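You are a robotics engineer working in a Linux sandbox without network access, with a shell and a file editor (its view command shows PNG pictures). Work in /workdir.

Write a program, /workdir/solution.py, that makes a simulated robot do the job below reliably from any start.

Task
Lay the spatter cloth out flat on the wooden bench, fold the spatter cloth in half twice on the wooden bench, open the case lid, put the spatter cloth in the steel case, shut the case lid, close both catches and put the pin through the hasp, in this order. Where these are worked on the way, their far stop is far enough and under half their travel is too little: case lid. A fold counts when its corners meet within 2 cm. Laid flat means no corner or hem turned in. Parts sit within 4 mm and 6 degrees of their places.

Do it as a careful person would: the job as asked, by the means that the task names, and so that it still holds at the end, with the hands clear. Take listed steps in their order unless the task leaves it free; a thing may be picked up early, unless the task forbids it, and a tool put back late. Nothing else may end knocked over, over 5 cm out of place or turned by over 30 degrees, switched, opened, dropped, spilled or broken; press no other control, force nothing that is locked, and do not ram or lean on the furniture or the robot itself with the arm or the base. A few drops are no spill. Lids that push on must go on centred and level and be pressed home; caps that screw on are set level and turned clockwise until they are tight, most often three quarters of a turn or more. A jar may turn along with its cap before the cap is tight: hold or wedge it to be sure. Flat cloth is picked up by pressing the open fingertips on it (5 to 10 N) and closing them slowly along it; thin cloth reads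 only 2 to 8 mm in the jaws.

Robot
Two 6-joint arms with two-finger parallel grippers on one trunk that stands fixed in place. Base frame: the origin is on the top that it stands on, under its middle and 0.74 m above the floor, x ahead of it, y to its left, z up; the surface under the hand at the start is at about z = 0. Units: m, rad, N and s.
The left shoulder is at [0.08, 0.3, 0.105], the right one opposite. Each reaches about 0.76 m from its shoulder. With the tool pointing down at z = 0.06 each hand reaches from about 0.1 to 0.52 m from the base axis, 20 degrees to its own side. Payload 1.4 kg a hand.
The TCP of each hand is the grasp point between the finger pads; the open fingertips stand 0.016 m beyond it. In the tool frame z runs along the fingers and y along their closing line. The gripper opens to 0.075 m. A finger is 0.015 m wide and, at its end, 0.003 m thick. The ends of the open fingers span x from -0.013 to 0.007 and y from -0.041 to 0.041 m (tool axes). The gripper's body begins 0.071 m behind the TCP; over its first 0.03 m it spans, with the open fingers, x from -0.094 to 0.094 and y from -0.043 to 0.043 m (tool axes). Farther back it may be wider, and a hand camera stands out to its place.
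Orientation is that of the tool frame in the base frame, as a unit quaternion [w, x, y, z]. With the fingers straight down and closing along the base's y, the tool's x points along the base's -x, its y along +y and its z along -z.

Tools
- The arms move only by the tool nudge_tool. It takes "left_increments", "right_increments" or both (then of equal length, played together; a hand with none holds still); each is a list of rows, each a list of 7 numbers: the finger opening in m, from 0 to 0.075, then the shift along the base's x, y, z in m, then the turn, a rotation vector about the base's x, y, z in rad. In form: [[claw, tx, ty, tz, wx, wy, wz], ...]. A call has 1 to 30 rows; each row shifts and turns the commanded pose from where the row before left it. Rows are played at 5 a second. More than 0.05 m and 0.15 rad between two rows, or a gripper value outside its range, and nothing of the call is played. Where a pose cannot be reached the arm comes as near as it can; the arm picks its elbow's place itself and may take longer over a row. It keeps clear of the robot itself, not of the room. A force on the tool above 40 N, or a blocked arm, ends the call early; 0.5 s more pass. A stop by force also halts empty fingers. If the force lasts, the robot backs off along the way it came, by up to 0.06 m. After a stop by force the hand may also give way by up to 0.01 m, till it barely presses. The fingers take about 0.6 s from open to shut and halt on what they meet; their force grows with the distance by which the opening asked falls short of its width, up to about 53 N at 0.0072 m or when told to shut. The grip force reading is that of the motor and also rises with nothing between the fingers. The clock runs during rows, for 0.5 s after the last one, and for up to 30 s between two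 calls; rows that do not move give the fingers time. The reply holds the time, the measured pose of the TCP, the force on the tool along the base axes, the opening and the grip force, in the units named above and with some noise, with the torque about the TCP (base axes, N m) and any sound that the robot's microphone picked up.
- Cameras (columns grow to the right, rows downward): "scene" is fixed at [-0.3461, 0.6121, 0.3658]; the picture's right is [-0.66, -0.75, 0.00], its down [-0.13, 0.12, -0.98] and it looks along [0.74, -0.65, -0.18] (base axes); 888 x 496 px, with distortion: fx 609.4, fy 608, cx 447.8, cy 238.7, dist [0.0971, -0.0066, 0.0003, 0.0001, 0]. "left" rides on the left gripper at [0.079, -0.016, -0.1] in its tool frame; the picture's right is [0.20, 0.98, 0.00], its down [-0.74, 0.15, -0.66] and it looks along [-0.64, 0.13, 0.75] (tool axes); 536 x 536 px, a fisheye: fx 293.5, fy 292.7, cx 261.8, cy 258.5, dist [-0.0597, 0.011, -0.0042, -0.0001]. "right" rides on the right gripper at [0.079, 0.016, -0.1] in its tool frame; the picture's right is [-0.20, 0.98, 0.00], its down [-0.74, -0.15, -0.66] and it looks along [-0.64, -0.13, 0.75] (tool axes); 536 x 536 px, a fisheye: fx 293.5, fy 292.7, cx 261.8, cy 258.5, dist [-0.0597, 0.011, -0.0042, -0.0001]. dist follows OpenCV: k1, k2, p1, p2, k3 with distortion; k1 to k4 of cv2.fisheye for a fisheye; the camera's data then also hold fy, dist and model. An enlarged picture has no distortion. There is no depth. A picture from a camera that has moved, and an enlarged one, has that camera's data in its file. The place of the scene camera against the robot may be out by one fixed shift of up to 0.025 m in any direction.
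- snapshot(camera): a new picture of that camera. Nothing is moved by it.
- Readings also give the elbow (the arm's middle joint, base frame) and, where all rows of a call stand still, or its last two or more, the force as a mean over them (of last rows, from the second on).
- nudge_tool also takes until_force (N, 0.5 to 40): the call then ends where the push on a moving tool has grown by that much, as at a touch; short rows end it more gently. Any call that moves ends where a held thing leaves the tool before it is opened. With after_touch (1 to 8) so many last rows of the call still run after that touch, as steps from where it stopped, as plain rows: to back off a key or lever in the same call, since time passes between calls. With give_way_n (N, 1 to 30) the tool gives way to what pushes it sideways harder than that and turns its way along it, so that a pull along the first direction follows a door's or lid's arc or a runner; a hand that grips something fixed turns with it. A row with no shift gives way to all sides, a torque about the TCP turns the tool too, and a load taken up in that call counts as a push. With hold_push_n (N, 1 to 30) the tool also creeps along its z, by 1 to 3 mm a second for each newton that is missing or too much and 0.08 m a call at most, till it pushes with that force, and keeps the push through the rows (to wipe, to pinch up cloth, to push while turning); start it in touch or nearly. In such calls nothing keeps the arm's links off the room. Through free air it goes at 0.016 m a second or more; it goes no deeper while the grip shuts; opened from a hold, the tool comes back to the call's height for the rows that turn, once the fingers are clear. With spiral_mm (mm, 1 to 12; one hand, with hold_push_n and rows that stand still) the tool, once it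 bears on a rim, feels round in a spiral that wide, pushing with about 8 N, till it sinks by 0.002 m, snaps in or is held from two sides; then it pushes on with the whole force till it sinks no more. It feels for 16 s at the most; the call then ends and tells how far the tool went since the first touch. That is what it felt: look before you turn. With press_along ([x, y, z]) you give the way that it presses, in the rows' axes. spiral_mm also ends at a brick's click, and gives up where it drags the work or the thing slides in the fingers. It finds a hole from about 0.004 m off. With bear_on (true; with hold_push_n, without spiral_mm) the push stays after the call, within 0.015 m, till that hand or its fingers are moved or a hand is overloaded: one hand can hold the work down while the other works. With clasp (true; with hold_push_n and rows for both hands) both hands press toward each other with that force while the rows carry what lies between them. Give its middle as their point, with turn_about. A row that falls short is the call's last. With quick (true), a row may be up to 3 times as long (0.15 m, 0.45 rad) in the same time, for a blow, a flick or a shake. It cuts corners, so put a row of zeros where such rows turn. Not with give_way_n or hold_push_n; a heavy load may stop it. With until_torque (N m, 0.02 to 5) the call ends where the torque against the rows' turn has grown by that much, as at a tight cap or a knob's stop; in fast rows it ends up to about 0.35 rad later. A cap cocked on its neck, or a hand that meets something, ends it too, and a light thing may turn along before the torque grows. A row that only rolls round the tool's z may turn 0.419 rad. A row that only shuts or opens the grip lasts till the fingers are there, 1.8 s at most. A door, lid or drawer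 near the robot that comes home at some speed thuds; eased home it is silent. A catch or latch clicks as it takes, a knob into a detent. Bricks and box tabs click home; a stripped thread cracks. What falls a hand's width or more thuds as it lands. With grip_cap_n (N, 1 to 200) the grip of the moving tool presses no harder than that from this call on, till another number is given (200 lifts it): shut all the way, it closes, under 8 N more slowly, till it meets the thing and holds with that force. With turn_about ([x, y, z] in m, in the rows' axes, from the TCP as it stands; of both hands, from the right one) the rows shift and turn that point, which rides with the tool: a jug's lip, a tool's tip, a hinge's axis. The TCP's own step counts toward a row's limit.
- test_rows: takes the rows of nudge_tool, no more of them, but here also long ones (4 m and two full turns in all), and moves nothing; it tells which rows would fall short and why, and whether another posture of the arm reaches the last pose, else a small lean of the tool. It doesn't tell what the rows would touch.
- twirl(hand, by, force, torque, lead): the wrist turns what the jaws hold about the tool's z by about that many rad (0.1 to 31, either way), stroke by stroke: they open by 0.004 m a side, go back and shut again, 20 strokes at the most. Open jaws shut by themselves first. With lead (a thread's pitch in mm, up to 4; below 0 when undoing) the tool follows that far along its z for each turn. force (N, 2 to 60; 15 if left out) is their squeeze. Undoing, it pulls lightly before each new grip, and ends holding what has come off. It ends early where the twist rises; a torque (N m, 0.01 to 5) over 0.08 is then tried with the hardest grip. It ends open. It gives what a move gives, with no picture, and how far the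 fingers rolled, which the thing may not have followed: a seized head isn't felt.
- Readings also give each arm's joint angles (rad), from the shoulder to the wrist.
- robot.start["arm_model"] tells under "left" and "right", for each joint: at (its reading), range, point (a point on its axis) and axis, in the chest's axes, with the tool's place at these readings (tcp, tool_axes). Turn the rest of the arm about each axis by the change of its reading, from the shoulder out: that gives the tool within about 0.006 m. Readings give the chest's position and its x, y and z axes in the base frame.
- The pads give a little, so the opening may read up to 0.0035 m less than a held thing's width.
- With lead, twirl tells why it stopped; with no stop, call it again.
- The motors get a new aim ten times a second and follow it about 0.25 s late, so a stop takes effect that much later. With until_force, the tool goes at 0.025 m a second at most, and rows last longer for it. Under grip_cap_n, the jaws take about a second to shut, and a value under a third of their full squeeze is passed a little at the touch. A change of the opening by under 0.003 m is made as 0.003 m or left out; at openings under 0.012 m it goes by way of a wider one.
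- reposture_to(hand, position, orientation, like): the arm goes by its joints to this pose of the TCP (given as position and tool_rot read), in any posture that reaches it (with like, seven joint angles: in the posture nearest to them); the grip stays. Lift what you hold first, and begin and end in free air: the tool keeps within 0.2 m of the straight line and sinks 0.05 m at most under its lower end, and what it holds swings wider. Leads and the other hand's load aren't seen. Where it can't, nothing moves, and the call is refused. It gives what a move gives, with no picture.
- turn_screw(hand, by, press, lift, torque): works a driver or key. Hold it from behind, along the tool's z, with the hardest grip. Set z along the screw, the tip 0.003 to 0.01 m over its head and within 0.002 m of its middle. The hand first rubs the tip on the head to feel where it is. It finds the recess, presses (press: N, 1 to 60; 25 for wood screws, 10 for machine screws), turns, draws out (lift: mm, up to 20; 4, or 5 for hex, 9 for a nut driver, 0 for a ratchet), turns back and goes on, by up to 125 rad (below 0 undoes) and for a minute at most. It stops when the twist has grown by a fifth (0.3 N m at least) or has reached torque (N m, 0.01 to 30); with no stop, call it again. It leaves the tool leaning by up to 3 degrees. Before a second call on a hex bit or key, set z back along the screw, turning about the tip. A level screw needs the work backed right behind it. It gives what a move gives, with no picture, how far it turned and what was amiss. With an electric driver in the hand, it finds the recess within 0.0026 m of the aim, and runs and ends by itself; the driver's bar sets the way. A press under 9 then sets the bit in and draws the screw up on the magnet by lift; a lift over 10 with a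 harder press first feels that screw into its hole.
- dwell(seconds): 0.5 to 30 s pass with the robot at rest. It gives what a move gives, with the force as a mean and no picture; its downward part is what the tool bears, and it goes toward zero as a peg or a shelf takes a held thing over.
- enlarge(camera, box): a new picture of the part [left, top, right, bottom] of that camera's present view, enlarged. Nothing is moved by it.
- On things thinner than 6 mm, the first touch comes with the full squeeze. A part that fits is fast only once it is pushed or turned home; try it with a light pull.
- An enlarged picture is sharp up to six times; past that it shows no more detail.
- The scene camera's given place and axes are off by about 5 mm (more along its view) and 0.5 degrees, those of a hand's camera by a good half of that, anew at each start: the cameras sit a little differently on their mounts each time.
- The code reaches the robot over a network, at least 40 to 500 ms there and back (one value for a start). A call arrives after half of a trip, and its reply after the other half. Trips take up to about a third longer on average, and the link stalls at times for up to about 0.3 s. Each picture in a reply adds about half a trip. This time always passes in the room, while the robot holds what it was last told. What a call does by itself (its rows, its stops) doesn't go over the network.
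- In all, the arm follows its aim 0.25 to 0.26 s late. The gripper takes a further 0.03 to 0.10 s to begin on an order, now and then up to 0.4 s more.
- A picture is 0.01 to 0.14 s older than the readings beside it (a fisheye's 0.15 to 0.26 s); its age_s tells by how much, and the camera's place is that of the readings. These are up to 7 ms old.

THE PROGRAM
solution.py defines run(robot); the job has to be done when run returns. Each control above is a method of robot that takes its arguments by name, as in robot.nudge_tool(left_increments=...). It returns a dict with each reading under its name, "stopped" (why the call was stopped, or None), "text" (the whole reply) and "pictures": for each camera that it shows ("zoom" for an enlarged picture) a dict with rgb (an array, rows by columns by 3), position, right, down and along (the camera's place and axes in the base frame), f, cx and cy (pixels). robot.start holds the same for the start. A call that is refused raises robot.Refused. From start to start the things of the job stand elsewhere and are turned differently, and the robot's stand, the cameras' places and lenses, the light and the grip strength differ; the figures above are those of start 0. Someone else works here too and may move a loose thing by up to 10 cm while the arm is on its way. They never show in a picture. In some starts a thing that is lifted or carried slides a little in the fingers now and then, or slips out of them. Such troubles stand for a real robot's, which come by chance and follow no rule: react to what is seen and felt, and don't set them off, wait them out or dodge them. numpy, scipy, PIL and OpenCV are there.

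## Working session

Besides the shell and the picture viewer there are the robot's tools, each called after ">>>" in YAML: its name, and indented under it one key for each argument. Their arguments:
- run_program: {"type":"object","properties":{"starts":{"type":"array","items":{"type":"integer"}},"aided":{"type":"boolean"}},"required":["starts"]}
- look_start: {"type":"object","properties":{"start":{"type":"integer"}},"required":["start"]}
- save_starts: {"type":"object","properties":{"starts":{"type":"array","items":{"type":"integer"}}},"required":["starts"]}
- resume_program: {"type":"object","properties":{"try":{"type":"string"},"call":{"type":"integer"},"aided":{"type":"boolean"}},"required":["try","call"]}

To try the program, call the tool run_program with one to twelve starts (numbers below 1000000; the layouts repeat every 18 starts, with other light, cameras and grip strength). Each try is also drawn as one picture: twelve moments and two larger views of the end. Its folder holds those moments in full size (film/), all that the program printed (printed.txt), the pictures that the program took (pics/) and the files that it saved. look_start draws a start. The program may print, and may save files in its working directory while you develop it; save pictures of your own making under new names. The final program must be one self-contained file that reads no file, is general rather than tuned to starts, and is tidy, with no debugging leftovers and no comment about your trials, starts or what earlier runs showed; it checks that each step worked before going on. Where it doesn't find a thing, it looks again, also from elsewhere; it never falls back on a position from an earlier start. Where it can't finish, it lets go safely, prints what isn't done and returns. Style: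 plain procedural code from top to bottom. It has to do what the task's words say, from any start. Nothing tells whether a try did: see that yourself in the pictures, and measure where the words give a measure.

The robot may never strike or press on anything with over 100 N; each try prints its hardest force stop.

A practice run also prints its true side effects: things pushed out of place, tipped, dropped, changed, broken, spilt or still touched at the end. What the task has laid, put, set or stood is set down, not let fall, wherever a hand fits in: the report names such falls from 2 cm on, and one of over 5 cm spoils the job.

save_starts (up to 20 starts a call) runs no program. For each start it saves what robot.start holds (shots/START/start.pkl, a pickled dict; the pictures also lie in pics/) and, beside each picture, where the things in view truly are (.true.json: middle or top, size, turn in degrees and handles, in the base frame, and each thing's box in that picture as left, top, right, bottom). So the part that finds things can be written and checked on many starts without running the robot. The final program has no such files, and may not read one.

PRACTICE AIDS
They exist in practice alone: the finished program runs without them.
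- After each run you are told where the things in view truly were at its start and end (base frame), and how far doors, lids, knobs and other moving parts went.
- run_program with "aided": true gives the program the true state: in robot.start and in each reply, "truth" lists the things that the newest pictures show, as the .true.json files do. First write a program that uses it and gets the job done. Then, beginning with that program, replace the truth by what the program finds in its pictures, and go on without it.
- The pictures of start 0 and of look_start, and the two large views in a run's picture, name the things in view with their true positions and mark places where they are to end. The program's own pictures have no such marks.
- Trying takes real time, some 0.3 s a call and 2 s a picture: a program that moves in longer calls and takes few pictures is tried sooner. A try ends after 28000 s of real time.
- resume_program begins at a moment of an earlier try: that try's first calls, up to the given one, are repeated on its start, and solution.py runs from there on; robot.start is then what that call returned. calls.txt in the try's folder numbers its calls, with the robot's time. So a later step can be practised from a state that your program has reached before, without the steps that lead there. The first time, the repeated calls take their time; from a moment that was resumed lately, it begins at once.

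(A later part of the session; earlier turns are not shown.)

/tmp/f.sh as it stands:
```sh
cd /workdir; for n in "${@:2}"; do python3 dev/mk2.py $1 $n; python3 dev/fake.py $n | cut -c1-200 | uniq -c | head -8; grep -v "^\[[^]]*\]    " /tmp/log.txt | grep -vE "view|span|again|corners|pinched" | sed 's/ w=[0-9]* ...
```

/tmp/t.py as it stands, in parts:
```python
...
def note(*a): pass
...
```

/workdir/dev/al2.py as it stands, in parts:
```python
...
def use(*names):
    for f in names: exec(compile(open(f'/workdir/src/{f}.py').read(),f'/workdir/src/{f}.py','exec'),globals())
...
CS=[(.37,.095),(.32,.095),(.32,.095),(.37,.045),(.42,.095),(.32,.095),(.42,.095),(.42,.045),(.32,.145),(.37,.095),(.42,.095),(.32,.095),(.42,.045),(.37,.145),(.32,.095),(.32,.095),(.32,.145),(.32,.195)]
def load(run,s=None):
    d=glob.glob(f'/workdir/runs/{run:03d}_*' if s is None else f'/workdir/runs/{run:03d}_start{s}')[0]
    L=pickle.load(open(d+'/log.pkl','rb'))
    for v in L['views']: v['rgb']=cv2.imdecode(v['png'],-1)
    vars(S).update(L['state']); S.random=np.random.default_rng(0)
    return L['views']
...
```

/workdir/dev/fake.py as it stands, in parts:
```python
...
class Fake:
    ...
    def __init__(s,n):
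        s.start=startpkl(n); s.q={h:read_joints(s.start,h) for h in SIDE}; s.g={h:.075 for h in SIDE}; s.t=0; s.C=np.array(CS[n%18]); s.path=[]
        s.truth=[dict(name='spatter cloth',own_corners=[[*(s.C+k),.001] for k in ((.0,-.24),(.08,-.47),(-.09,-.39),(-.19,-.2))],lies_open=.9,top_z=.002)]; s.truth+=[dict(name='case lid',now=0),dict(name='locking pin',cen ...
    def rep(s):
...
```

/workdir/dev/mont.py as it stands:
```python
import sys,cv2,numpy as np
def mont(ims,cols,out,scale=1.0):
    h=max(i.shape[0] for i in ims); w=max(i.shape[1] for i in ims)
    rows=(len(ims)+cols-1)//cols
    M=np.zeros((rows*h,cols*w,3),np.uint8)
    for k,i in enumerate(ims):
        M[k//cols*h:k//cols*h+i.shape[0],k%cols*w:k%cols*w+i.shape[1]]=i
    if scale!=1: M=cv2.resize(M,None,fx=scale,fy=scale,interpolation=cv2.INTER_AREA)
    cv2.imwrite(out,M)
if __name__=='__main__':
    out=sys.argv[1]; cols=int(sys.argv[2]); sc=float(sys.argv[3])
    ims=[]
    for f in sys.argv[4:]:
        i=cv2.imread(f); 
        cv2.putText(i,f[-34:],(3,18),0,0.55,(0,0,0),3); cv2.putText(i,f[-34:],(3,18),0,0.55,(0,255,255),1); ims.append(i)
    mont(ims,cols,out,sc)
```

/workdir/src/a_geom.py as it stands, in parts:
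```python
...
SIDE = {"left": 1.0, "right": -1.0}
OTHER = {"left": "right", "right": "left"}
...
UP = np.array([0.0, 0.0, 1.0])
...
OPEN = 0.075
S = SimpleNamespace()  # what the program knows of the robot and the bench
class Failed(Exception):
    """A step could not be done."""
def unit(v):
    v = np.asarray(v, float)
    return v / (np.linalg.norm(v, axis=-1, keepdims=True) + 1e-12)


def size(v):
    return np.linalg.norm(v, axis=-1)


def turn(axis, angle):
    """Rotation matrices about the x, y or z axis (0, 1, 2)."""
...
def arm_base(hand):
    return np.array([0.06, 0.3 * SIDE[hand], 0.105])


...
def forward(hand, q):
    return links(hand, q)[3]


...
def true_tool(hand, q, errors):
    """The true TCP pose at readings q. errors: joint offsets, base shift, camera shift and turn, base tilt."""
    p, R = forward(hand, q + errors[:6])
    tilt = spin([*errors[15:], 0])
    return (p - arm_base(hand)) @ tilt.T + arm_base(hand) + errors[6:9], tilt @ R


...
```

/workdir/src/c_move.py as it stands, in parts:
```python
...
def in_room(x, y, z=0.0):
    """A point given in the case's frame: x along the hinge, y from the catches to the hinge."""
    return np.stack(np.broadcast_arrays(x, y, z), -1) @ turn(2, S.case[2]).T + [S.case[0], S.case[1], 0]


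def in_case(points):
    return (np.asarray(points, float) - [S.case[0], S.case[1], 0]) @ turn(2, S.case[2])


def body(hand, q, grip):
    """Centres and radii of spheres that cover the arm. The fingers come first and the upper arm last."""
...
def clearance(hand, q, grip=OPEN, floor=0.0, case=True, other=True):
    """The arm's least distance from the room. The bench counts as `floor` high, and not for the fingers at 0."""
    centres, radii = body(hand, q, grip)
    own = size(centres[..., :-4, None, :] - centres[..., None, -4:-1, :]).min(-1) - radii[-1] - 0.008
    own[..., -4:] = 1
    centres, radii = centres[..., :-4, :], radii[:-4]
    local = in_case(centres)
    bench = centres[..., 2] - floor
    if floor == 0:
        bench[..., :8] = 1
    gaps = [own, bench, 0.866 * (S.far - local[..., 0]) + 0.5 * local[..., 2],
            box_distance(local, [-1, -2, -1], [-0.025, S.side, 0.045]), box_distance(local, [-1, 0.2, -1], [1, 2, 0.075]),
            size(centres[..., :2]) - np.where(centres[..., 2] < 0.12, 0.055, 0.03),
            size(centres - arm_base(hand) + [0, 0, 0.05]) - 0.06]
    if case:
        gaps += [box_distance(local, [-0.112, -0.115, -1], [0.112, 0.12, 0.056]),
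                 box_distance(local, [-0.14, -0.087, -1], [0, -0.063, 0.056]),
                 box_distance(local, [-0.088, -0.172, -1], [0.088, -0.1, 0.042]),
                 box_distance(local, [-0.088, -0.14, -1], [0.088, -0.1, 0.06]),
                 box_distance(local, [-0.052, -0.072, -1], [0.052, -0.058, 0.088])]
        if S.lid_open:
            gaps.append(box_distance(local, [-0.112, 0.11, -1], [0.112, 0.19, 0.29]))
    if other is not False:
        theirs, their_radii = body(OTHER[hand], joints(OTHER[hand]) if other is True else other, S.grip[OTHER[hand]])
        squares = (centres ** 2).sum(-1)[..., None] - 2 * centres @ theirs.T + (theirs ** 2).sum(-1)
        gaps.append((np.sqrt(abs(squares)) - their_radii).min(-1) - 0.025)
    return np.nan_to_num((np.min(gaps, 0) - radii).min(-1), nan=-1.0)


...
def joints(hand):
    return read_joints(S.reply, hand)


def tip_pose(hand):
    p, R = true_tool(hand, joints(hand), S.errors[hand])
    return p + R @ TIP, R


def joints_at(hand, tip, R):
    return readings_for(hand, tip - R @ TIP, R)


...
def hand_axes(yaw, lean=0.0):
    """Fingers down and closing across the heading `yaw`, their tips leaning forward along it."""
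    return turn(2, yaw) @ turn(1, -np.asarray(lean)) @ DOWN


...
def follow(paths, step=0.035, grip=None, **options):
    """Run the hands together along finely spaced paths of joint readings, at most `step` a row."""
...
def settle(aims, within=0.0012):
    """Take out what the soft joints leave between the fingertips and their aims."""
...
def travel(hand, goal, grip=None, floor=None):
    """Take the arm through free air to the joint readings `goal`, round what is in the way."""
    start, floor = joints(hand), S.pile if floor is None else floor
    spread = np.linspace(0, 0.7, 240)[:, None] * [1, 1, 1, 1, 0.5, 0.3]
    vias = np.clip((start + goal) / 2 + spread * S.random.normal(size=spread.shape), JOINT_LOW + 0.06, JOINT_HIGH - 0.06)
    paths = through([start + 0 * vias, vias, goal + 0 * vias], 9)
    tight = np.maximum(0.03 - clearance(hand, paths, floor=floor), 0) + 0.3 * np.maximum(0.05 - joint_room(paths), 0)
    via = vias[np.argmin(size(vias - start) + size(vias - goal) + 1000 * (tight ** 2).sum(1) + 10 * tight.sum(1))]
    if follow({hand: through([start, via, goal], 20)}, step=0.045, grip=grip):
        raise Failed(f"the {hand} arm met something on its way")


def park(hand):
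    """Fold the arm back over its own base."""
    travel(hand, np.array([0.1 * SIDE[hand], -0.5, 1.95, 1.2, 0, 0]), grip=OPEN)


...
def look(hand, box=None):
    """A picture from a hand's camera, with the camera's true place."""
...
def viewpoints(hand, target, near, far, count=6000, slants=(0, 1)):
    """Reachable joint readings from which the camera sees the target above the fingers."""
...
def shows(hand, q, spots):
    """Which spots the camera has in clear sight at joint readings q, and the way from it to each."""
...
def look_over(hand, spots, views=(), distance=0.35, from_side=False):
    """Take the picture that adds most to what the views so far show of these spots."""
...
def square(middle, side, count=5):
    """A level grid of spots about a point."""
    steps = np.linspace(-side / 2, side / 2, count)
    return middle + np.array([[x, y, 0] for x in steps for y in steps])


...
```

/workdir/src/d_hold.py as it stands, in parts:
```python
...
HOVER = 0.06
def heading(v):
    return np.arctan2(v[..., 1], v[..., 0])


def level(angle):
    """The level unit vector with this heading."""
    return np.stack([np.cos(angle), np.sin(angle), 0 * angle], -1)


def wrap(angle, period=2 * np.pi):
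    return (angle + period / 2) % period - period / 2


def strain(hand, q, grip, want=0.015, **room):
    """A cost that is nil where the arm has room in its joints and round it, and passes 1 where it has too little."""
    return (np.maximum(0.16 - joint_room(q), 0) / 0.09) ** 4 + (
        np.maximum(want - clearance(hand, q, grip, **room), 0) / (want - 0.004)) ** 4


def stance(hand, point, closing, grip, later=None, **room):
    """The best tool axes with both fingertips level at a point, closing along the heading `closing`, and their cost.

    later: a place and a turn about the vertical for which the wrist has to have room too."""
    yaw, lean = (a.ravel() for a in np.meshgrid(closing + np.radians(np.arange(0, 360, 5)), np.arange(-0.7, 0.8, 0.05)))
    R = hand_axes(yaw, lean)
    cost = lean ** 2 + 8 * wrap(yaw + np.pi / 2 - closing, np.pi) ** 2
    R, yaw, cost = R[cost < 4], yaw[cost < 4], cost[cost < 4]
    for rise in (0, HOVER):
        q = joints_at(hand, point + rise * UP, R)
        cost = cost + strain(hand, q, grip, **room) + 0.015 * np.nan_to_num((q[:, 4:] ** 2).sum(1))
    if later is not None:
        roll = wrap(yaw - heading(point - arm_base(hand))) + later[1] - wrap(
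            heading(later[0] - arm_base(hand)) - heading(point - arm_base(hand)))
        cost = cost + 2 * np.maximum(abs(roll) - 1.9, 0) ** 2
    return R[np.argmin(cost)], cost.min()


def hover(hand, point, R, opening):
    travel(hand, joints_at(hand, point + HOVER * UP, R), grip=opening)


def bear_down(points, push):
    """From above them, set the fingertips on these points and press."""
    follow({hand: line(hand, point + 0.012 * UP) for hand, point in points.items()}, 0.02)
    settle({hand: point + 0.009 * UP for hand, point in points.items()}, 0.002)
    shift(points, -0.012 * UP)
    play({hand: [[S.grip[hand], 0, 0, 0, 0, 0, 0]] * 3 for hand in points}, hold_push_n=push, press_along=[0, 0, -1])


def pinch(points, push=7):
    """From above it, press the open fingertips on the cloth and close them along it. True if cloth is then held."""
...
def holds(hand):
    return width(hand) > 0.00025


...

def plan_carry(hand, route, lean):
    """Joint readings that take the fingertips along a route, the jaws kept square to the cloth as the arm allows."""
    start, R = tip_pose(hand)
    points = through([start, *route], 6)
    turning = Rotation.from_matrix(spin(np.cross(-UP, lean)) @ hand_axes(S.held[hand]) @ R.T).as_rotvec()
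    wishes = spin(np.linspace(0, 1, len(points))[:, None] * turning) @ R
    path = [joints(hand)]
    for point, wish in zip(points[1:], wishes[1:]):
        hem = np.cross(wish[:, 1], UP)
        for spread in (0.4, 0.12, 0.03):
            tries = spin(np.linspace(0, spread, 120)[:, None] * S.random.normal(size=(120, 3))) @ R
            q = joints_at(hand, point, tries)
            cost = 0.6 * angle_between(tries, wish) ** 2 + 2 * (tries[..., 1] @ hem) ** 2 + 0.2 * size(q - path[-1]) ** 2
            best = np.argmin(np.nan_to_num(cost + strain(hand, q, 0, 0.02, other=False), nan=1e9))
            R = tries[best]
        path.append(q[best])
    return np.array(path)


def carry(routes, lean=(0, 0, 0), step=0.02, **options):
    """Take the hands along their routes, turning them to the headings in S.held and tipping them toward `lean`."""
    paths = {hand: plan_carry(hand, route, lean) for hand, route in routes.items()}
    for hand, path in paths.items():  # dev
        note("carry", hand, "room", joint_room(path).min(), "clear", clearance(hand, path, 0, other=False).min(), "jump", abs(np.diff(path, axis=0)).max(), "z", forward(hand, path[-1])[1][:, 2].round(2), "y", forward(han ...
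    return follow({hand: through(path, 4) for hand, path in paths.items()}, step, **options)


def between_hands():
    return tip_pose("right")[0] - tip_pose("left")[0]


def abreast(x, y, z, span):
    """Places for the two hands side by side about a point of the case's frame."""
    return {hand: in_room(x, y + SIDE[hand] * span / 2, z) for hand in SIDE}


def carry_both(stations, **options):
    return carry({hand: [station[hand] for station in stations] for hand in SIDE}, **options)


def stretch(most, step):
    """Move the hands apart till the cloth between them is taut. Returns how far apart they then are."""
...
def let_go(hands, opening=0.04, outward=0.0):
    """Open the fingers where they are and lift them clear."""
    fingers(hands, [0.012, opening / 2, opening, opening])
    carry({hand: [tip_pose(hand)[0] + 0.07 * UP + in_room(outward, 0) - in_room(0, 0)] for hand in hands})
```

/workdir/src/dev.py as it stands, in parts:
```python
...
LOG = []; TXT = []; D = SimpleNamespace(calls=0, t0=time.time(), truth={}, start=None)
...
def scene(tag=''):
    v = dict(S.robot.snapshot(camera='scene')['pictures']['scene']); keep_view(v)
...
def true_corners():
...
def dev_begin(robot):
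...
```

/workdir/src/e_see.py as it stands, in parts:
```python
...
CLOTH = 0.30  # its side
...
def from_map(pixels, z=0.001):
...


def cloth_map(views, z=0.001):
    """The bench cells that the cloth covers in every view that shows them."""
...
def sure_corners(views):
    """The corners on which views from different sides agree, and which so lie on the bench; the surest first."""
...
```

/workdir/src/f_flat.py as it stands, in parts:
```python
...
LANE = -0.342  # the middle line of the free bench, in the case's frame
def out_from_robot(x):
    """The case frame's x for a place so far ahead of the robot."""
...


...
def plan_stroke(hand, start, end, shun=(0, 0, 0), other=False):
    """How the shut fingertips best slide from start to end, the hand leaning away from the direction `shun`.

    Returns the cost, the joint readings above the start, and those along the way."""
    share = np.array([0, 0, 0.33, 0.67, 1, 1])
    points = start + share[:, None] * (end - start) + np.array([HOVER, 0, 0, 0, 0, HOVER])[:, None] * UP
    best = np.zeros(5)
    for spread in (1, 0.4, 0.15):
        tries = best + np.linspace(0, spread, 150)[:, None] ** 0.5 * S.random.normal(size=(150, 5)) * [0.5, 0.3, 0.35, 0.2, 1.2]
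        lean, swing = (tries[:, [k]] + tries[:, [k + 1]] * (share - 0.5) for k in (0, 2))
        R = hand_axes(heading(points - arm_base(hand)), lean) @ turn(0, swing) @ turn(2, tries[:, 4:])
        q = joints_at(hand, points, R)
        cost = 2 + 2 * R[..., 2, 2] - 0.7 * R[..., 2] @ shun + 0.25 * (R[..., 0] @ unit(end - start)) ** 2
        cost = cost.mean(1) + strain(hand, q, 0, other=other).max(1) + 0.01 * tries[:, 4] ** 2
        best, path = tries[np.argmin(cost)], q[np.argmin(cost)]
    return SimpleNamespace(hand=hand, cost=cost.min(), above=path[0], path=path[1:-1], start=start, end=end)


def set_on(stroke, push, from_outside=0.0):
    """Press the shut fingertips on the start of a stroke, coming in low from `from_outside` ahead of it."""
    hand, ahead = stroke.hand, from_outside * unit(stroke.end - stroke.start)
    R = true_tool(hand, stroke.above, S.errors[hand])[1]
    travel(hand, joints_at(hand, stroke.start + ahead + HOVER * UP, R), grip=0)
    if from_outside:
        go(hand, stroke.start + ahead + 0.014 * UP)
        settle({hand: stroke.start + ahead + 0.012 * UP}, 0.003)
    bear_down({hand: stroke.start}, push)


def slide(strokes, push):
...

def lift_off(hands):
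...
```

```bash
cd /workdir; for s in 3 0 12; do echo S$s; grep -n "cost\| l [0-9]* tip" runs/017_start$s/log.txt | head -14 | cut -c1-200; done; ls runs/017_start3; sed -n 20,36p runs/017_start3/calls.txt | cut -c1-260
```

```text
S3
1:[1 t=1 w=2]     dev_begin/shift l 3 tip [-0.06,0.2511,0.1172] F [2.1,-0.2,1.0] w 0.075 0 
3:[2 t=3 w=4]     dev_begin/park/travel l 4 tip [-0.1042,0.2742,0.1723] F [0.1,0.1,0.9] w 0.075 0.2 
13:[9 t=19 w=32] cost -0.08687
15:[9 t=19 w=32] cost 0.04537
27:[21 t=41 w=72]     set_on/travel l 23 tip [-0.1306,-0.2162,0.1008] F [-0.4,0.6,-0.5] w 0 42.1 
28:[22 t=42 w=76]     set_on/go l 3 tip [-0.1479,-0.2374,0.0642] F [0.7,-1.9,0.7] w 0 42.5 
29:[23 t=43 w=80]     set_on/settle l 1 tip [-0.1479,-0.2373,0.0623] F [0.0,-0.5,0.5] w 0 42.7 
30:[24 t=44 w=83]     set_on/settle l 1 tip [-0.1479,-0.2373,0.0623] F [0.5,0.8,0.8] w 0 42.2 
31:[25 t=46 w=87]     set_on/settle l 1 tip [-0.1479,-0.2373,0.0623] F [0.6,1.1,0.6] w 0 42.6 
32:[26 t=47 w=90]     set_on/settle l 1 tip [-0.1479,-0.2373,0.0623] F [0.1,0.4,0.4] w 0 42.2 
33:[27 t=48 w=94]     set_on/bear_down l 4 tip [-0.1479,-0.2373,0.0623] F [1.5,0.5,0.6] w 0 42.5 
34:[28 t=49 w=98]     set_on/bear_down/settle l 1 tip [-0.1479,-0.2373,0.0623] F [0.5,-0.3,0.9] w 0 42.4 
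35:[29 t=50 w=102]     set_on/bear_down/settle l 1 tip [-0.1479,-0.2373,0.0623] F [-1.0,0.4,2.0] w 0 42.9 
36:[30 t=51 w=105]     set_on/bear_down/settle l 1 tip [-0.1479,-0.2373,0.0623] F [0.2,-0.2,0.0] w 0 42.2 
S0
1:[1 t=1 w=1]     dev_begin/shift l 3 tip [-0.0546,0.2025,0.1193] F [2.1,1.0,0.6] w 0.075 0.1 
3:[2 t=3 w=3]     dev_begin/park/travel l 4 tip [-0.1043,0.2253,0.1745] F [0.0,-0.6,1.6] w 0.075 0.1 
13:[9 t=19 w=26] cost -0.1139
15:[9 t=19 w=27] cost 0.2375
24:[18 t=36 w=55]     set_on/travel l 14 tip [-0.0671,-0.1347,0.1112] F [-1.1,1.2,-0.6] w 0 38.5 
25:[19 t=37 w=59]     set_on/go l 5 tip [-0.0671,-0.1347,0.1112] F [-0.3,1.0,0.2] w 0 38.4 
26:[20 t=38 w=62]     set_on/settle l 1 tip [-0.0662,-0.135,0.111] F [-1.3,2.9,-0.4] w 0 38.4 
27:[21 t=39 w=65]     set_on/settle l 1 tip [-0.0662,-0.135,0.111] F [-1.3,1.4,-0.8] w 0 38.3 
28:[22 t=40 w=68]     set_on/settle l 1 tip [-0.0662,-0.135,0.111] F [-0.6,0.9,-1.4] w 0 38.3 
29:[23 t=41 w=70]     set_on/settle l 1 tip [-0.0662,-0.135,0.111] F [-1.2,1.4,-0.7] w 0 39 
30:[24 t=42 w=74]     set_on/bear_down l 7 tip [-0.0662,-0.135,0.111] F [-0.8,1.8,0.0] w 0 38.5 
31:[25 t=43 w=78]     set_on/bear_down/settle l 1 tip [-0.0662,-0.135,0.111] F [-0.2,1.8,-0.4] w 0 38.5 
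32:[26 t=44 w=81]     set_on/bear_down/settle l 1 tip [-0.0662,-0.135,0.111] F [-0.8,2.1,-0.1] w 0 38.7 
33:[27 t=45 w=83]     set_on/bear_down/settle l 1 tip [-0.0661,-0.135,0.1102] F [-1.1,2.1,-0.4] w 0 38.2 
S12
1:[1 t=1 w=2]     dev_begin/shift l 3 tip [-0.1051,0.2525,0.1151] F [1.4,-0.4,0.6] w 0.075 0.1 
3:[2 t=4 w=4]     dev_begin/park/travel l 4 tip [-0.1525,0.2735,0.1735] F [0.7,0.6,2.2] w 0.075 0 
13:[9 t=18 w=29] cost -0.06287
15:[9 t=18 w=29] cost -0.05119
24:[18 t=39 w=70]     set_on/travel l 27 tip [-0.159,-0.2835,0.0626] F [0.0,0.3,0.2] w 0 42.1 
25:[19 t=40 w=74]     set_on/go l 2 tip [-0.1606,-0.2876,0.0187] F [-0.3,2.2,0.0] w 0 42 
26:[20 t=41 w=78]     set_on/settle l 1 tip [-0.1607,-0.2868,0.0123] F [0.9,-1.4,1.0] w 0 41.5 
27:[21 t=43 w=82]     set_on/bear_down l 2 tip [-0.1575,-0.2938,0.0068] F [-1.0,3.8,-0.3] w 0 42.3 
28:[22 t=44 w=85]     set_on/bear_down/settle l 1 tip [-0.1574,-0.2944,0.0075] F [-1.4,2.7,-0.9] w 0 41.8 
29:[23 t=45 w=88]     set_on/bear_down/settle l 1 tip [-0.1574,-0.2944,0.0075] F [0.2,1.9,0.9] w 0 42.2 
30:[24 t=46 w=91]     set_on/bear_down/settle l 1 tip [-0.1574,-0.2944,0.0075] F [0.1,2.5,-0.3] w 0 41.8 
31:[25 t=47 w=94]     set_on/bear_down/settle l 1 tip [-0.1574,-0.2944,0.0075] F [-1.1,1.7,-0.1] w 0 41.7 
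32:[26 t=49 w=98]     set_on/bear_down/shift l 1 tip [-0.1554,-0.2972,0.0028] F [0.3,-0.5,1.5] w 0 42 
33:[27 t=50 w=103]     set_on/bear_down l 3 tip [-0.154,-0.3031,0.0024] F [-0.4,-0.2,1.9] w 0 41.8 
calls.txt
film
film.png
log.pkl
log.txt
pics
printed.txt
solution.py
20 35.1 s snapshot
21 40.9 s nudge_tool
22 42.3 s nudge_tool
23 43.4 s nudge_tool
24 44.5 s nudge_tool
25 45.6 s nudge_tool
26 46.7 s nudge_tool
27 47.8 s nudge_tool
28 49.0 s nudge_tool
29 50.1 s nudge_tool
30 51.2 s nudge_tool
31 52.3 s nudge_tool
32 53.4 s nudge_tool
33 54.7 s nudge_tool
34 55.1 s snapshot
35 58.6 s nudge_tool
36 59.0 s snapshot
```

```bash
cd /workdir; cat > /tmp/a.py <<'E'
exec(open('/workdir/dev/al2.py').read()); use('b_calib','c_move','d_hold','e_see')
for s in (0,3,12,1,2,4,7,8,9,10,13,17):
    V=load(17,s); L=[v for v in V if v.get('hand')=='left'][0]; Rr=[v for v in V if v.get('hand')=='right' and v['call']<L['call']][-1]
    c,r=body('left',L['q'],0); c2,r2=body('right',Rr['q'],0)
    d=size(c[:,None]-c2)-r[:,None]-r2; i,j=np.unravel_index(d.argmin(),d.shape)
    m=size(c[:,:2])-r; k=m.argmin()
    own=size(c[:-4,None]-c[None,-4:-1]).min(-1)-r[-1]-r[:-4]; own[-4:]=1
    p,R=true_tool('left',L['q'],S.errors['left'])
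    print(s,'q',L['q'].round(2),'tip',p.round(3),'other %.3f'%d.min(),i,j,'mast %.3f'%m[k],k,c[k].round(2),'own %.3f'%own.min(),own.argmin(),'z',R[:,2].round(2),'x',R[:,0].round(2))
E
python /tmp/a.py
```

```text
0 q [-1.05  0.42  1.36  0.99 -0.14  0.29] tip [ 0.306 -0.042  0.107] other 0.039 25 30 mast 0.177 30 [0.19 0.08 0.37] own 0.173 24 z [ 0.29 -0.19 -0.94] x [-0.24  0.93 -0.27]
3 q [-1.47  0.72  1.2   0.83 -0.33  1.29] tip [ 0.214 -0.189  0.059] other -0.013 25 34 mast 0.072 30 [ 0.11 -0.01  0.32] own 0.256 27 z [ 0.32 -0.28 -0.9 ] x [0.87 0.46 0.17]
12 q [-1.34  0.83  1.22  0.4  -0.16  0.98] tip [ 0.259 -0.252  0.016] other -0.003 25 34 mast 0.098 28 [0.12 0.09 0.28] own 0.255 27 z [ 0.28 -0.55 -0.79] x [ 0.69  0.68 -0.23]
1 q [-1.45  0.68  1.35  0.72 -0.07  1.17] tip [ 0.177 -0.18   0.018] other 0.027 25 33 mast 0.071 30 [ 0.11 -0.01  0.31] own 0.243 27 z [ 0.1  -0.33 -0.94] x [ 0.85  0.53 -0.09]
2 q [-1.49  0.73  1.26  0.92 -0.11  1.11] tip [ 0.155 -0.182  0.022] other -0.014 25 33 mast 0.045 29 [0.07 0.03 0.33] own 0.252 27 z [ 0.17 -0.23 -0.96] x [0.87 0.5  0.04]
4 q [-1.22  0.93  0.96  0.95 -0.25  0.76] tip [ 0.296 -0.177  0.016] other 0.008 25 35 mast 0.101 28 [0.12 0.09 0.26] own 0.268 24 z [ 0.34 -0.25 -0.9 ] x [ 0.4   0.91 -0.1 ]
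7 q [-1.11  0.9   0.98  0.78 -0.06  0.29] tip [ 0.317 -0.189  0.017] other 0.098 25 35 mast 0.131 28 [0.15 0.1  0.26] own 0.270 27 z [ 0.28 -0.42 -0.86] x [-0.12  0.88 -0.47]
8 q [-1.44  0.52  1.61  0.62 -0.14  0.92] tip [ 0.185 -0.134  0.022] other 0.032 25 34 mast 0.076 30 [0.11 0.03 0.32] own 0.220 27 z [ 0.17 -0.32 -0.93] x [ 0.71  0.69 -0.12]
9 q [-1.34  0.82  1.14  0.88 -0.17  1.18] tip [ 0.24  -0.193  0.015] other -0.012 25 34 mast 0.084 28 [0.1  0.09 0.28] own 0.261 27 z [ 0.24 -0.26 -0.94] x [0.8  0.61 0.03]
10 q [-1.12  0.7   1.31  0.78  0.07  0.63] tip [ 0.276 -0.145  0.018] other 0.088 25 28 mast 0.135 28 [0.13 0.13 0.3 ] own 0.249 27 z [ 0.09 -0.41 -0.91] x [ 0.25  0.89 -0.38]
13 q [-1.18  0.81  1.14  0.94 -0.09  1.05] tip [ 0.283 -0.157  0.018] other 0.046 25 35 mast 0.108 28 [0.12 0.11 0.28] own 0.261 27 z [ 0.22 -0.26 -0.94] x [ 0.61  0.79 -0.08]
17 q [-1.3   0.41  1.72  0.65 -0.02  0.58] tip [ 0.209 -0.074  0.02 ] other 0.089 25 34 mast 0.119 30 [0.14 0.06 0.33] own 0.203 24 z [ 0.11 -0.27 -0.96] x [ 0.33  0.92 -0.22]
```

View /workdir/runs/017_start3/film.png

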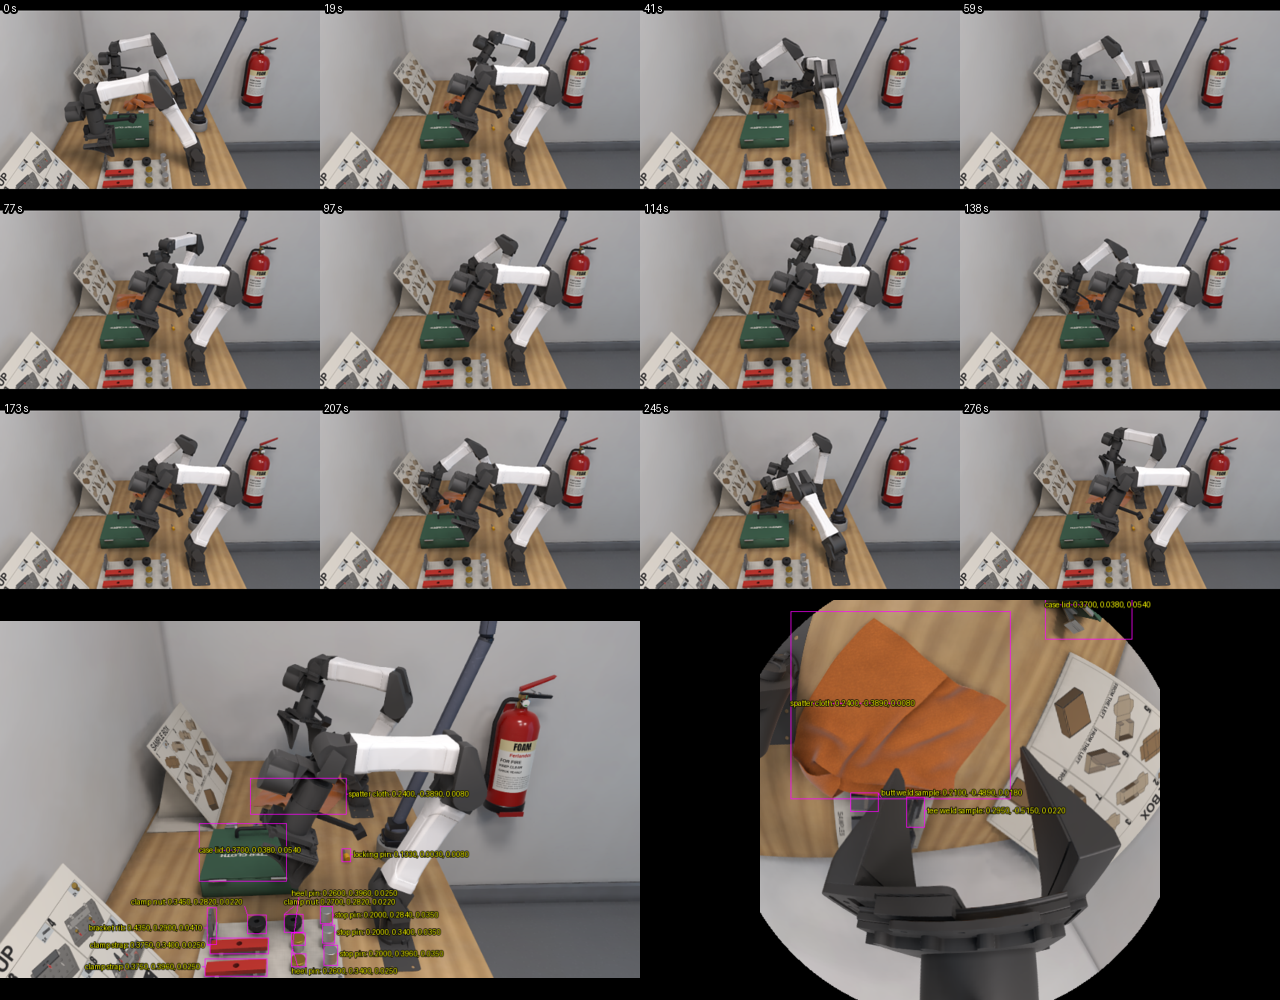

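```bash
cd /workdir
cat > /tmp/a.py <<'E'
exec(open('/workdir/dev/al2.py').read()); use('b_calib','c_move','d_hold','e_see','f_flat')
S.errors={h:np.zeros(17) for h in SIDE}; S.far,S.side,S.lid_open=.12,-.505,False; S.grip={h:.05 for h in SIDE}
X,Y=np.eye(3)[:2]
def two(pl,pr,cl,op):
    out=[];Q={}
    for h,p in (('left',pl),('right',pr)):
        R,c=stance(h,p,cl,op,other=False); Q[h]=joints_at(h,p,R); out.append(c)
    return '%5.1f %5.1f %4.0f |'%(min(out[0],99),min(out[1],99),1000*clearance('left',Q['left'],op,floor=-1,case=False,other=Q['right']))
for C in sorted(set(CS)):
    S.case=np.array([*C,0])
    for far in (.42,.45,.48):
        if far>C[0]+.111: continue
        M=in_room(far-C[0]-.15,LANE)
        print(C,far,'near',two(M-.137*X+.132*Y,M-.137*X-.132*Y,0,.05),'a',two(M+.128*Y,M-.128*Y,0,.06),'b',two(M-.128*X,M+.128*X,np.pi/2,.06))
E
python /tmp/a.py
```

```text
(0.32, 0.095) 0.42 near   0.0   0.3   10 | a   0.0   0.1   28 | b   2.7   0.1  -74 |
(0.32, 0.145) 0.42 near   0.0  30.8   18 | a   0.0   0.1  -16 | b   0.6   0.1  -70 |
(0.32, 0.195) 0.42 near   0.0  35.4  -69 | a   0.0   0.0  -39 | b   0.1   0.1  -41 |
(0.37, 0.045) 0.42 near   0.0   0.1    0 | a   0.2   0.1   49 | b  99.0   0.0  -49 |
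(0.37, 0.045) 0.45 near   0.0   0.1   24 | a   0.5   0.1   46 | b  99.0   0.0  -54 |
(0.37, 0.045) 0.48 near   0.0   0.1   32 | a   3.3   0.1   39 | b  94.4   0.1  -72 |
(0.37, 0.095) 0.42 near   0.0   0.3   10 | a   0.0   0.1   28 | b   2.7   0.0  -63 |
(0.37, 0.095) 0.45 near   0.0   0.1   24 | a   0.1   0.1   29 | b   1.6   0.0  -72 |
(0.37, 0.095) 0.48 near   0.0   0.1   16 | a   0.1   0.1   39 | b   1.6   0.1  -76 |
(0.37, 0.145) 0.42 near   0.0  30.8   18 | a   0.0   0.1  -16 | b   0.6   0.0  -63 |
(0.37, 0.145) 0.45 near   0.0   1.5  -56 | a   0.0   0.1   -4 | b   0.5   0.0  -61 |
(0.37, 0.145) 0.48 near   0.0   0.1  -20 | a   0.0   0.1    8 | b   0.3   0.1  -75 |
(0.42, 0.045) 0.42 near   0.0   0.1    0 | a   0.1   0.1   44 | b  99.0   0.0  -49 |
(0.42, 0.045) 0.45 near   0.0   0.1   24 | a   0.4   0.1   46 | b  99.0   0.0  -54 |
(0.42, 0.045) 0.48 near   0.0   0.1   32 | a   1.2   0.1   42 | b  94.4   0.0  -72 |
(0.42, 0.095) 0.42 near   0.0   0.3   10 | a   0.0   0.1   28 | b   2.7   0.0  -63 |
(0.42, 0.095) 0.45 near   0.0   0.1   24 | a   0.1   0.1   29 | b   1.6   0.0  -65 |
(0.42, 0.095) 0.48 near   0.0   0.1   16 | a   0.1   0.1   39 | b   1.6   0.0  -69 |
```

```bash
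cd /workdir; python - <<'E'
import re
p='src/c_move.py'; s=open(p).read()
s=s.replace("""        squares = (centres ** 2).sum(-1)[..., None] - 2 * centres @ theirs.T + (theirs ** 2).sum(-1)
""","""        squares = (centres ** 2).sum(-1)[..., None] - 2 * centres @ np.swapaxes(theirs, -1, -2) + (theirs ** 2).sum(-1)[..., None, :]
""")
s=s.replace("""        raise Failed(f"the {hand} arm met something on its way")
""","""        raise Failed(f"the {hand} arm met something on its way")
    return size(forward(hand, joints(hand))[0] - forward(hand, goal)[0]) < 0.03
""")
open(p,'w').write(s)
p='src/d_hold.py'; s=open(p).read()
s=s.replace('''def hover(hand, point, R, opening):
    travel(hand, joints_at(hand, point + HOVER * UP, R), grip=opening)
''','''def stances(points, closing, grip):
    """The tool axes for hands that pinch at the same time and keep clear of each other, and the greater cost."""
    axes, costs, other = {}, {}, False
    for hand in ("left", "right", "left") if len(points) > 1 else points:
        axes[hand], costs[hand] = stance(hand, points[hand], closing, grip, other=other if len(points) > 1 else True)
        other = joints_at(hand, points[hand] + HOVER / 2 * UP, axes[hand])
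    return axes, max(costs.values())


def hover(hand, point, R, opening):
    if not travel(hand, joints_at(hand, point + HOVER * UP, R), grip=opening):
        raise Failed(f"the {hand} arm was kept from its place")
''')
a=s.index('def stance(hand'); b=s.index('def stances')
s=s[:a]+'''def stance(hand, point, closing, grip, **room):
    """The best tool axes with both fingertips level at a point, closing along the heading `closing`, and their cost."""
    yaw, lean = (a.ravel() for a in np.meshgrid(closing + np.radians(np.arange(0, 360, 5)), np.arange(-0.7, 0.8, 0.05)))
    cost = lean ** 2 + 8 * wrap(yaw + np.pi / 2 - closing, np.pi) ** 2
    R, cost = hand_axes(yaw, lean)[cost < 3], cost[cost < 3]
    for rise in (0, HOVER):
        q = joints_at(hand, point + rise * UP, R)
        cost = cost + strain(hand, q, grip, **room) + 0.015 * np.nan_to_num((q[:, 4:] ** 2).sum(1))
    return R[np.argmin(cost)], cost.min()


'''+s[b:]
s=s.replace("def plan_carry(hand, route, lean):","def plan_carry(hand, route, lean, beside):")
s=s.replace("    for point, wish in zip(points[1:], wishes[1:]):\n","    for k, (point, wish) in enumerate(zip(points[1:], wishes[1:]), 1):\n")
s=s.replace("strain(hand, q, 0, 0.02, other=False), nan=1e9))\n","strain(hand, q, 0, 0.02, other=other), nan=1e9))\n")
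s=s.replace("        hem = np.cross(wish[:, 1], UP)\n","        hem, other = np.cross(wish[:, 1], UP), beside is not None and beside[k]\n")
s=s.replace("    paths = {hand: plan_carry(hand, route, lean) for hand, route in routes.items()}\n","""    paths = {}
    for hand in ("left", "right", "left") if len(routes) > 1 else routes:
        paths[hand] = plan_carry(hand, routes[hand], lean, paths.get(OTHER[hand]))
""")
s=s.replace("clearance(hand, path, 0, other=False).min()","clearance(hand, path, 0, other=paths.get(OTHER[hand], False)).min()")
s=s.replace("[[S.grip[hand], 0, 0, 0, 0, 0, 0]] * 3 for hand in points}","[[S.grip[hand], 0, 0, 0, 0, 0, 0]] * 5 for hand in points}")
open(p,'w').write(s)
p='src/f_flat.py'; s=open(p).read()
s=s.replace("above=path[0], path=path[1:-1],","above=path[0], whole=path, path=path[1:-1],")
s=s.replace("    travel(hand, joints_at(hand, stroke.start + ahead + HOVER * UP, R), grip=0)\n","    hover(hand, stroke.start + ahead, R, 0)\n")
s+='''

def turn_pile(middle, to, angle):
    """Press the open fingertips on the middle of the heap, and turn it as they slide it to another place."""
    share = np.linspace(0, 1, 25)
    points = middle + share[:, None] * (to - middle)
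    R = hand_axes(heading(middle - arm_base("right")) + np.linspace(-0.8, 0.8, 9)[:, None] + (share - 0.5) * angle)
    paths = joints_at("right", points, R)
    costs = strain("right", paths, OPEN).max(1) + 0.01 * abs(paths[..., 5]).max(1)
    note("turn", angle, costs.min())  # dev
    if not costs.min() < 2:
        return
    hover("right", middle + 0.02 * UP, R[np.argmin(costs), 0], OPEN)
    bear_down({"right": middle + 0.003 * UP}, 5)
    follow({"right": paths[np.argmin(costs)]}, 0.012, hold_push_n=5, press_along=[0, 0, -1])
    lift_off(["right"])


INSET = 0.018  # from a corner to the grip, along the hem
BITE, GAP = 0.038, 0.012  # from the hem to the finger on the cloth, and to the finger on the bench


def both_hold():
    return holds("left") and holds("right")


def hang_by_hem(x):
    """Lift the hem that both hands hold and stretch it. Returns their places, or None if one has lost it."""
    span, high = min(size(between_hands()), 0.26) - 0.01, CLOTH - BITE + 0.04
    places = abreast(x, LANE, high, span)
    carry_both([{hand: (tip_pose(hand)[0] + places[hand]) / 2 + 0.04 * UP for hand in SIDE}, places], step=0.025)
    if not both_hold():
        return None
    span = stretch(0.262, 0.006)
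    places = abreast(x, LANE, high, span)
    settle(places, 0.005)
    scene()  # dev
    return places if both_hold() else None


def draw(places, path, **options):
    """Take both hands from their places through steps (ahead, height)."""
    carry_both([{hand: place * [1, 1, 0] + ahead * level(S.case[2]) + z * UP for hand, place in places.items()}
                for ahead, z in path], **options)


def lay_sheet(far):
    """Lay the hanging cloth toward the robot, its far hem at the case frame's x = `far`."""
    hang = CLOTH - BITE
    places = hang_by_hem(far)
    if places is None:
        return False
    draw(places, [(0.02, hang + 0.02), (0.01, hang - 0.005), (-0.03, hang - 0.03), (-0.13, hang - 0.1), (-0.21, hang - 0.19),
                  (-hang - 0.01, 0.012)])
    look("left"); look("right")  # dev
    let_go(SIDE)
    return True
'''
open(p,'w').write(s)
E
cat > src/x10.py <<'E'
STARTS=[0,1,2,3,4,7,8,9,10,12,13,17]
def far_edge(): return min(S.far-.015,out_from_robot(.45+.2*max(S.case[1]-.095,0)))
def peek(tag,n=2,x=None):
    views=[]; spots=square(in_room(far_edge()-.15,LANE),.32)
    for _ in range(n): views.append(look_over('right',spots,views))
    T=D.truth['spatter cloth']
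    note('STATE',tag,T['lies_open'],T['top_z'],in_case(true_corners()).round(3),'last',len(LOG)-1); LOG[-1]['tag']=str(tag)
    return views
def flat(p): return p*[1,1,0]
def look_from(hand,point,outward,slant=.85):
    q=viewpoints(hand,point,.18,.4,8000,(.4,1.15)); clear,ways=shows(hand,q,square(point,.06,2))
    want=-(np.sin(slant)*outward+np.cos(slant)*UP)
    travel(hand,q[np.argmax(clear.all(1)+unit(ways.mean(1))@want)],grip=OPEN); return look(hand)
def ridge(points,closing,opening):
    axes,cost=stances(points,closing,opening); note('ridge',cost,[np.arccos(-R[2,2]) for R in axes.values()])
    if cost>4: return False
    for hand in sorted(points)[::-1]: hover(hand,points[hand],axes[hand],opening)
    return pinch(points)
def hang_and_lay(hands,way):
    P={h:flat(tip_pose(h)[0]) for h in hands}
    carry({h:[P[h]+.08*UP,P[h]+.17*UP,P[h]-.065*way+.17*UP] for h in hands},step=.015); scene()
    if not all(map(holds,hands)): note('lost')
    for h in hands: look(h)
    carry({h:[P[h]+a*way+z*UP for a,z in ((-.05,.135),(-.02,.105),(.03,.055),(.065,.012))] for h in hands},step=.012)
    let_go(hands,.03)
def inward_of(k,views):
    c=true_corners(); m=[x for x in sure_corners(views) if size(x['point']-c[k])<.015]; note('corner',k,len(m),*((m[0]['doubt'],) if m else ()))
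    return m[0]['inward'] if m else unit(flat(c.mean(0)-c[k]))
def near_hem(kl,kr):
    c=flat(true_corners()); along=unit(c[kr]-c[kl]); inward=np.cross(UP,along)
    for extra in (0,.02,.04):
        P={'left':c[kl]+INSET*along+(BITE-GAP)/2*inward,'right':c[kr]-(INSET+extra)*along+(BITE-GAP)/2*inward}
        axes,cost=stances(P,heading(inward),BITE+GAP); note('hem',cost,size(c[kr]-c[kl]))
        if cost<3: break
    else: return False
    for h in ('right','left'): hover(h,P[h],axes[h],BITE+GAP)
    ok=pinch(P)
    if ok:
        for h in SIDE: S.held[h]+=wrap(S.case[2]-heading(inward))
        ok=lay_sheet(far_edge())
    if not ok: let_go(SIDE)
    park('left'); return ok
def main(robot):
    dev_begin(robot); n=STARTS.index(D.start)
    views=peek('start',3); c=true_corners(); M=flat(c.mean(0))
    look_from('right',flat(c[0]),unit(flat(c[0])-M)); mask=cloth_map(views); M=from_map(np.argwhere(mask).mean(0)[::-1],0)
    angle=wrap(S.case[2]-np.pi/2-heading(c[3]-c[0]))*(1.1 if n%2 else 1); to=in_room(out_from_robot(.315),LANE)
    turn_pile(M,to,angle); views=peek('turned',3); c=true_corners(); park('right')
    look_from('left',flat(c[0]),unit(flat(c[0])-to)); look_from('left',flat(c[0]),turn(2,-.8)@unit(flat(c[0])-to)); park('left')
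    if n%3==0:
        d=inward_of(1,views); st=plan_stroke('right',flat(c[1])+.022*d,in_room(far_edge()-.03,LANE+.1),d,other=True); note('c1',st.cost)
        if st.cost<3: set_on(st,6,.03); slide([st],6); lift_off(['right']); views=peek('c1',3); c=true_corners()
    xn=out_from_robot(.2+.2*max(S.case[1]-.095,0)); T=abreast(xn+.015,LANE,0,.262); ins={'left':inward_of(0,views),'right':inward_of(3,views)}; st={}; other=False
    for h,k in (('left',0),('right',3),('left',0)):
        st[h]=plan_stroke(h,flat(c[k])+.022*ins[h],T[h],ins[h],other=other); other=st[h].whole
    note('costs',[s.cost for s in st.values()])
    if max(s.cost for s in st.values())<3:
        for h in ('right','left'): set_on(st[h],6,.03); look(h)
        slide(st.values(),6); lift_off(SIDE); park('left')
    else:
        for h,k in (('left',0),('right',3)):
            park(OTHER[h]); s=plan_stroke(h,flat(c[k])+.022*ins[h],T[h],ins[h],other=True); note('single',s.cost)
            if s.cost<3: set_on(s,6,.03); look(h); slide([s],6); lift_off([h])
        park('left')
    peek('dragged'); near_hem(0,3); peek('laid')
    if D.truth['spatter cloth']['lies_open']<.9: near_hem(0,3); peek('laid2')
    if D.truth['spatter cloth']['lies_open']<.85: return
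    c=true_corners(); M=flat(c.mean(0)); ex=unit(flat(c[1]+c[2]-c[0]-c[3])); ey=np.cross(UP,ex); opening=(.06,.075)[n//2%2]
    way=-ex
    if not ridge({'left':M+.128*ey,'right':M-.128*ey},heading(way),opening):
        let_go(SIDE); park('left'); peek('no ridge'); return
    hang_and_lay(list(SIDE),way); park('left'); peek('fold1')
    c=true_corners(); p=flat(c.mean(0))+way*(.125,.075,.1)[n%3]
    if not ridge({'right':p},heading(ey),opening):
        let_go(['right']); peek('no ridge2'); return
    hang_and_lay(['right'],ey); peek('fold2')
E
python - <<'E'
p='/workdir/dev/fake.py'; s=open(p).read()
s=s.replace("for k in ((.0,-.24),(.08,-.47),(-.09,-.39),(-.19,-.2))]","for k in eval(os.environ.get('CORNERS','((-.12,-.2),(.05,-.25),(.0,-.39),(-.12,-.47))'))]")
open(p,'w').write(s)
E
bash /tmp/f.sh x10 7 17
```

```text
      1 7 sim 164 cpu 28 ['[79 t=138 w=23] carry right room 0.332 clear 0.01433 jump 0.08189 z [0.01,-0.07,-1.0] y [1.0,0.02,0.01]', '[85 t=151 w=25] STATE laid 0.9 0.002 [[-0.12,-0.2,0.001],[0.05,-0.25,0.001
[6 t=9] STATE start 0.9 0.002 [[-0.12,-0.2,0.001],[0.05,-0.25,0.001],[0.0,-0.39,0.001],[-0.12,-0.47,0.001]] last 2
[8 t=11] turn 0 0.0007325
[23 t=37] STATE turned 0.9 0.002 [[-0.12,-0.2,0.001],[0.05,-0.25,0.001],[0.0,-0.39,0.001],[-0.12,-0.47,0.001]] last 6
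[29 t=52] corner 0 0
[29 t=52] corner 3 0
[29 t=52] costs [-0.086,-0.0208]
[53 t=98] STATE dragged 0.9 0.002 [[-0.12,-0.2,0.001],[0.05,-0.25,0.001],[0.0,-0.39,0.001],[-0.12,-0.47,0.001]] last 12
[53 t=98] hem 1.673 0.27
[66 t=117] carry left room 0.1391 clear 0.01878 jump 0.155 z [0.48,-0.78,-0.39] y [0.87,0.38,0.32]
[66 t=117] carry right room 0.1431 clear 0.02376 jump 0.194 z [0.55,-0.19,-0.81] y [0.83,0.03,0.55]
[75 t=131] carry left room 0.1479 clear 0.02816 jump 0.06108 z [0.01,-0.11,-0.99] y [0.95,0.33,-0.02]
[75 t=131] carry right room 0.13 clear 0.01433 jump 0.1291 z [-0.01,-0.26,-0.97] y [1.0,0.02,-0.02]
[79 t=138] carry left room 0.1474 clear 0.02816 jump 0.03833 z [0.07,-0.22,-0.97] y [0.94,0.33,-0.0]
[79 t=138] carry right room 0.332 clear 0.01433 jump 0.08189 z [0.01,-0.07,-1.0] y [1.0,0.02,0.01]
[85 t=151] STATE laid 0.9 0.002 [[-0.12,-0.2,0.001],[0.05,-0.25,0.001],[0.0,-0.39,0.001],[-0.12,-0.47,0.001]] last 21
[85 t=151] ridge 38.12 [0.45,0.25]
[86 t=153] carry left room 0.136 clear 0.06212 jump 0.2548 z [0.51,-0.01,-0.86] y [0.82,0.29,0.49]
[86 t=153] carry right room 0.1008 clear 0.0811 jump 0.1652 z [0.6,-0.03,-0.8] y [0.77,0.3,0.57]
[92 t=164] STATE no ridge 0.9 0.002 [[-0.12,-0.2,0.001],[0.05,-0.25,0.001],[0.0,-0.39,0.001],[-0.12,-0.47,0.001]] last 23
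      1 17 sim 218 cpu 39 ['[109 t=182 w=34] ridge 0.01359 [0.0]', '[119 t=199 w=36] pinched right 0.002', '[119 t=199 w=36] carry right room 0.1365 clear 0.06358 jump 0.07367 z [0.29,0.18,-0.94] y [-0.16,0.9
[6 t=8] STATE start 0.9 0.002 [[-0.12,-0.2,0.001],[0.05,-0.25,0.001],[-0.0,-0.39,0.001],[-0.12,-0.47,0.001]] last 2
[8 t=12] turn 0 0.001373
[23 t=37] STATE turned 0.9 0.002 [[-0.12,-0.2,0.001],[0.05,-0.25,0.001],[-0.0,-0.39,0.001],[-0.12,-0.47,0.001]] last 6
[29 t=51] corner 0 0
[29 t=51] corner 3 0
[29 t=51] costs [-0.1175,-0.068]
[52 t=88] STATE dragged 0.9 0.002 [[-0.12,-0.2,0.001],[0.05,-0.25,0.001],[-0.0,-0.39,0.001],[-0.12,-0.47,0.001]] last 12
[52 t=88] hem 0.4876 0.27
[65 t=107] carry left room 0.1409 clear 0.02566 jump 0.2 z [0.5,-0.54,-0.68] y [0.83,0.07,0.56]
[65 t=107] carry right room 0.1406 clear 0.02566 jump 0.2078 z [0.56,0.1,-0.83] y [-0.83,0.03,-0.56]
[74 t=121] carry left room 0.1489 clear 0.01847 jump 0.08714 z [0.0,-0.06,-1.0] y [1.0,0.01,0.0]
[74 t=121] carry right room 0.1474 clear 0.01589 jump 0.1644 z [-0.3,0.15,-0.94] y [-0.95,0.06,0.31]
[78 t=128] carry left room 0.3509 clear 0.01842 jump 0.04252 z [0.02,-0.12,-0.99] y [1.0,0.02,0.02]
[78 t=128] carry right room 0.1271 clear 0.01516 jump 0.1102 z [-0.04,0.16,-0.99] y [-0.99,0.09,0.05]
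[84 t=141] STATE laid 0.9 0.002 [[-0.12,-0.2,0.001],[0.05,-0.25,0.001],[-0.0,-0.39,0.001],[-0.12,-0.47,0.001]] last 21
[84 t=141] ridge 0.1546 [0.05,0.25]
[97 t=160] carry left room 0.1452 clear 0.01954 jump 0.06735 z [0.18,-0.23,-0.95] y [0.98,0.13,0.16]
[97 t=160] carry right room 0.1445 clear 0.01954 jump 0.07296 z [0.16,0.04,-0.99] y [-0.97,-0.15,-0.17]
[101 t=164] carry left room 0.1474 clear 0.01843 jump 0.045 z [0.0,-0.07,-1.0] y [0.99,0.12,-0.01]
[101 t=164] carry right room 0.1478 clear 0.01843 jump 0.0899 z [0.08,0.28,-0.96] y [-0.98,-0.16,-0.12]
[103 t=170] carry left room 0.3283 clear 0.01864 jump 0.04865 z [0.03,-0.11,-0.99] y [0.99,0.12,0.01]
[103 t=170] carry right room 0.2791 clear 0.01864 jump 0.06766 z [0.03,0.21,-0.98] y [-0.99,-0.15,-0.06]
[109 t=182] STATE fold1 0.9 0.002 [[-0.12,-0.2,0.001],[0.05,-0.25,0.001],[-0.0,-0.39,0.001],[-0.12,-0.47,0.001]] last 30
[109 t=182] ridge 0.01359 [0.0]
[119 t=199] carry right room 0.1365 clear 0.06358 jump 0.07367 z [0.29,0.18,-0.94] y [-0.16,0.98,0.14]
[122 t=203] carry right room 0.1365 clear 0.05782 jump 0.049 z [0.02,0.04,-1.0] y [-0.15,0.99,0.04]
[124 t=209] carry right room 0.3718 clear 0.05782 jump 0.05653 z [0.02,0.06,-1.0] y [-0.15,0.99,0.05]
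[129 t=218] STATE fold2 0.9 0.002 [[-0.12,-0.2,0.001],[0.05,-0.25,0.001],[-0.0,-0.39,0.001],[-0.12,-0.47,0.001]] last 36
```

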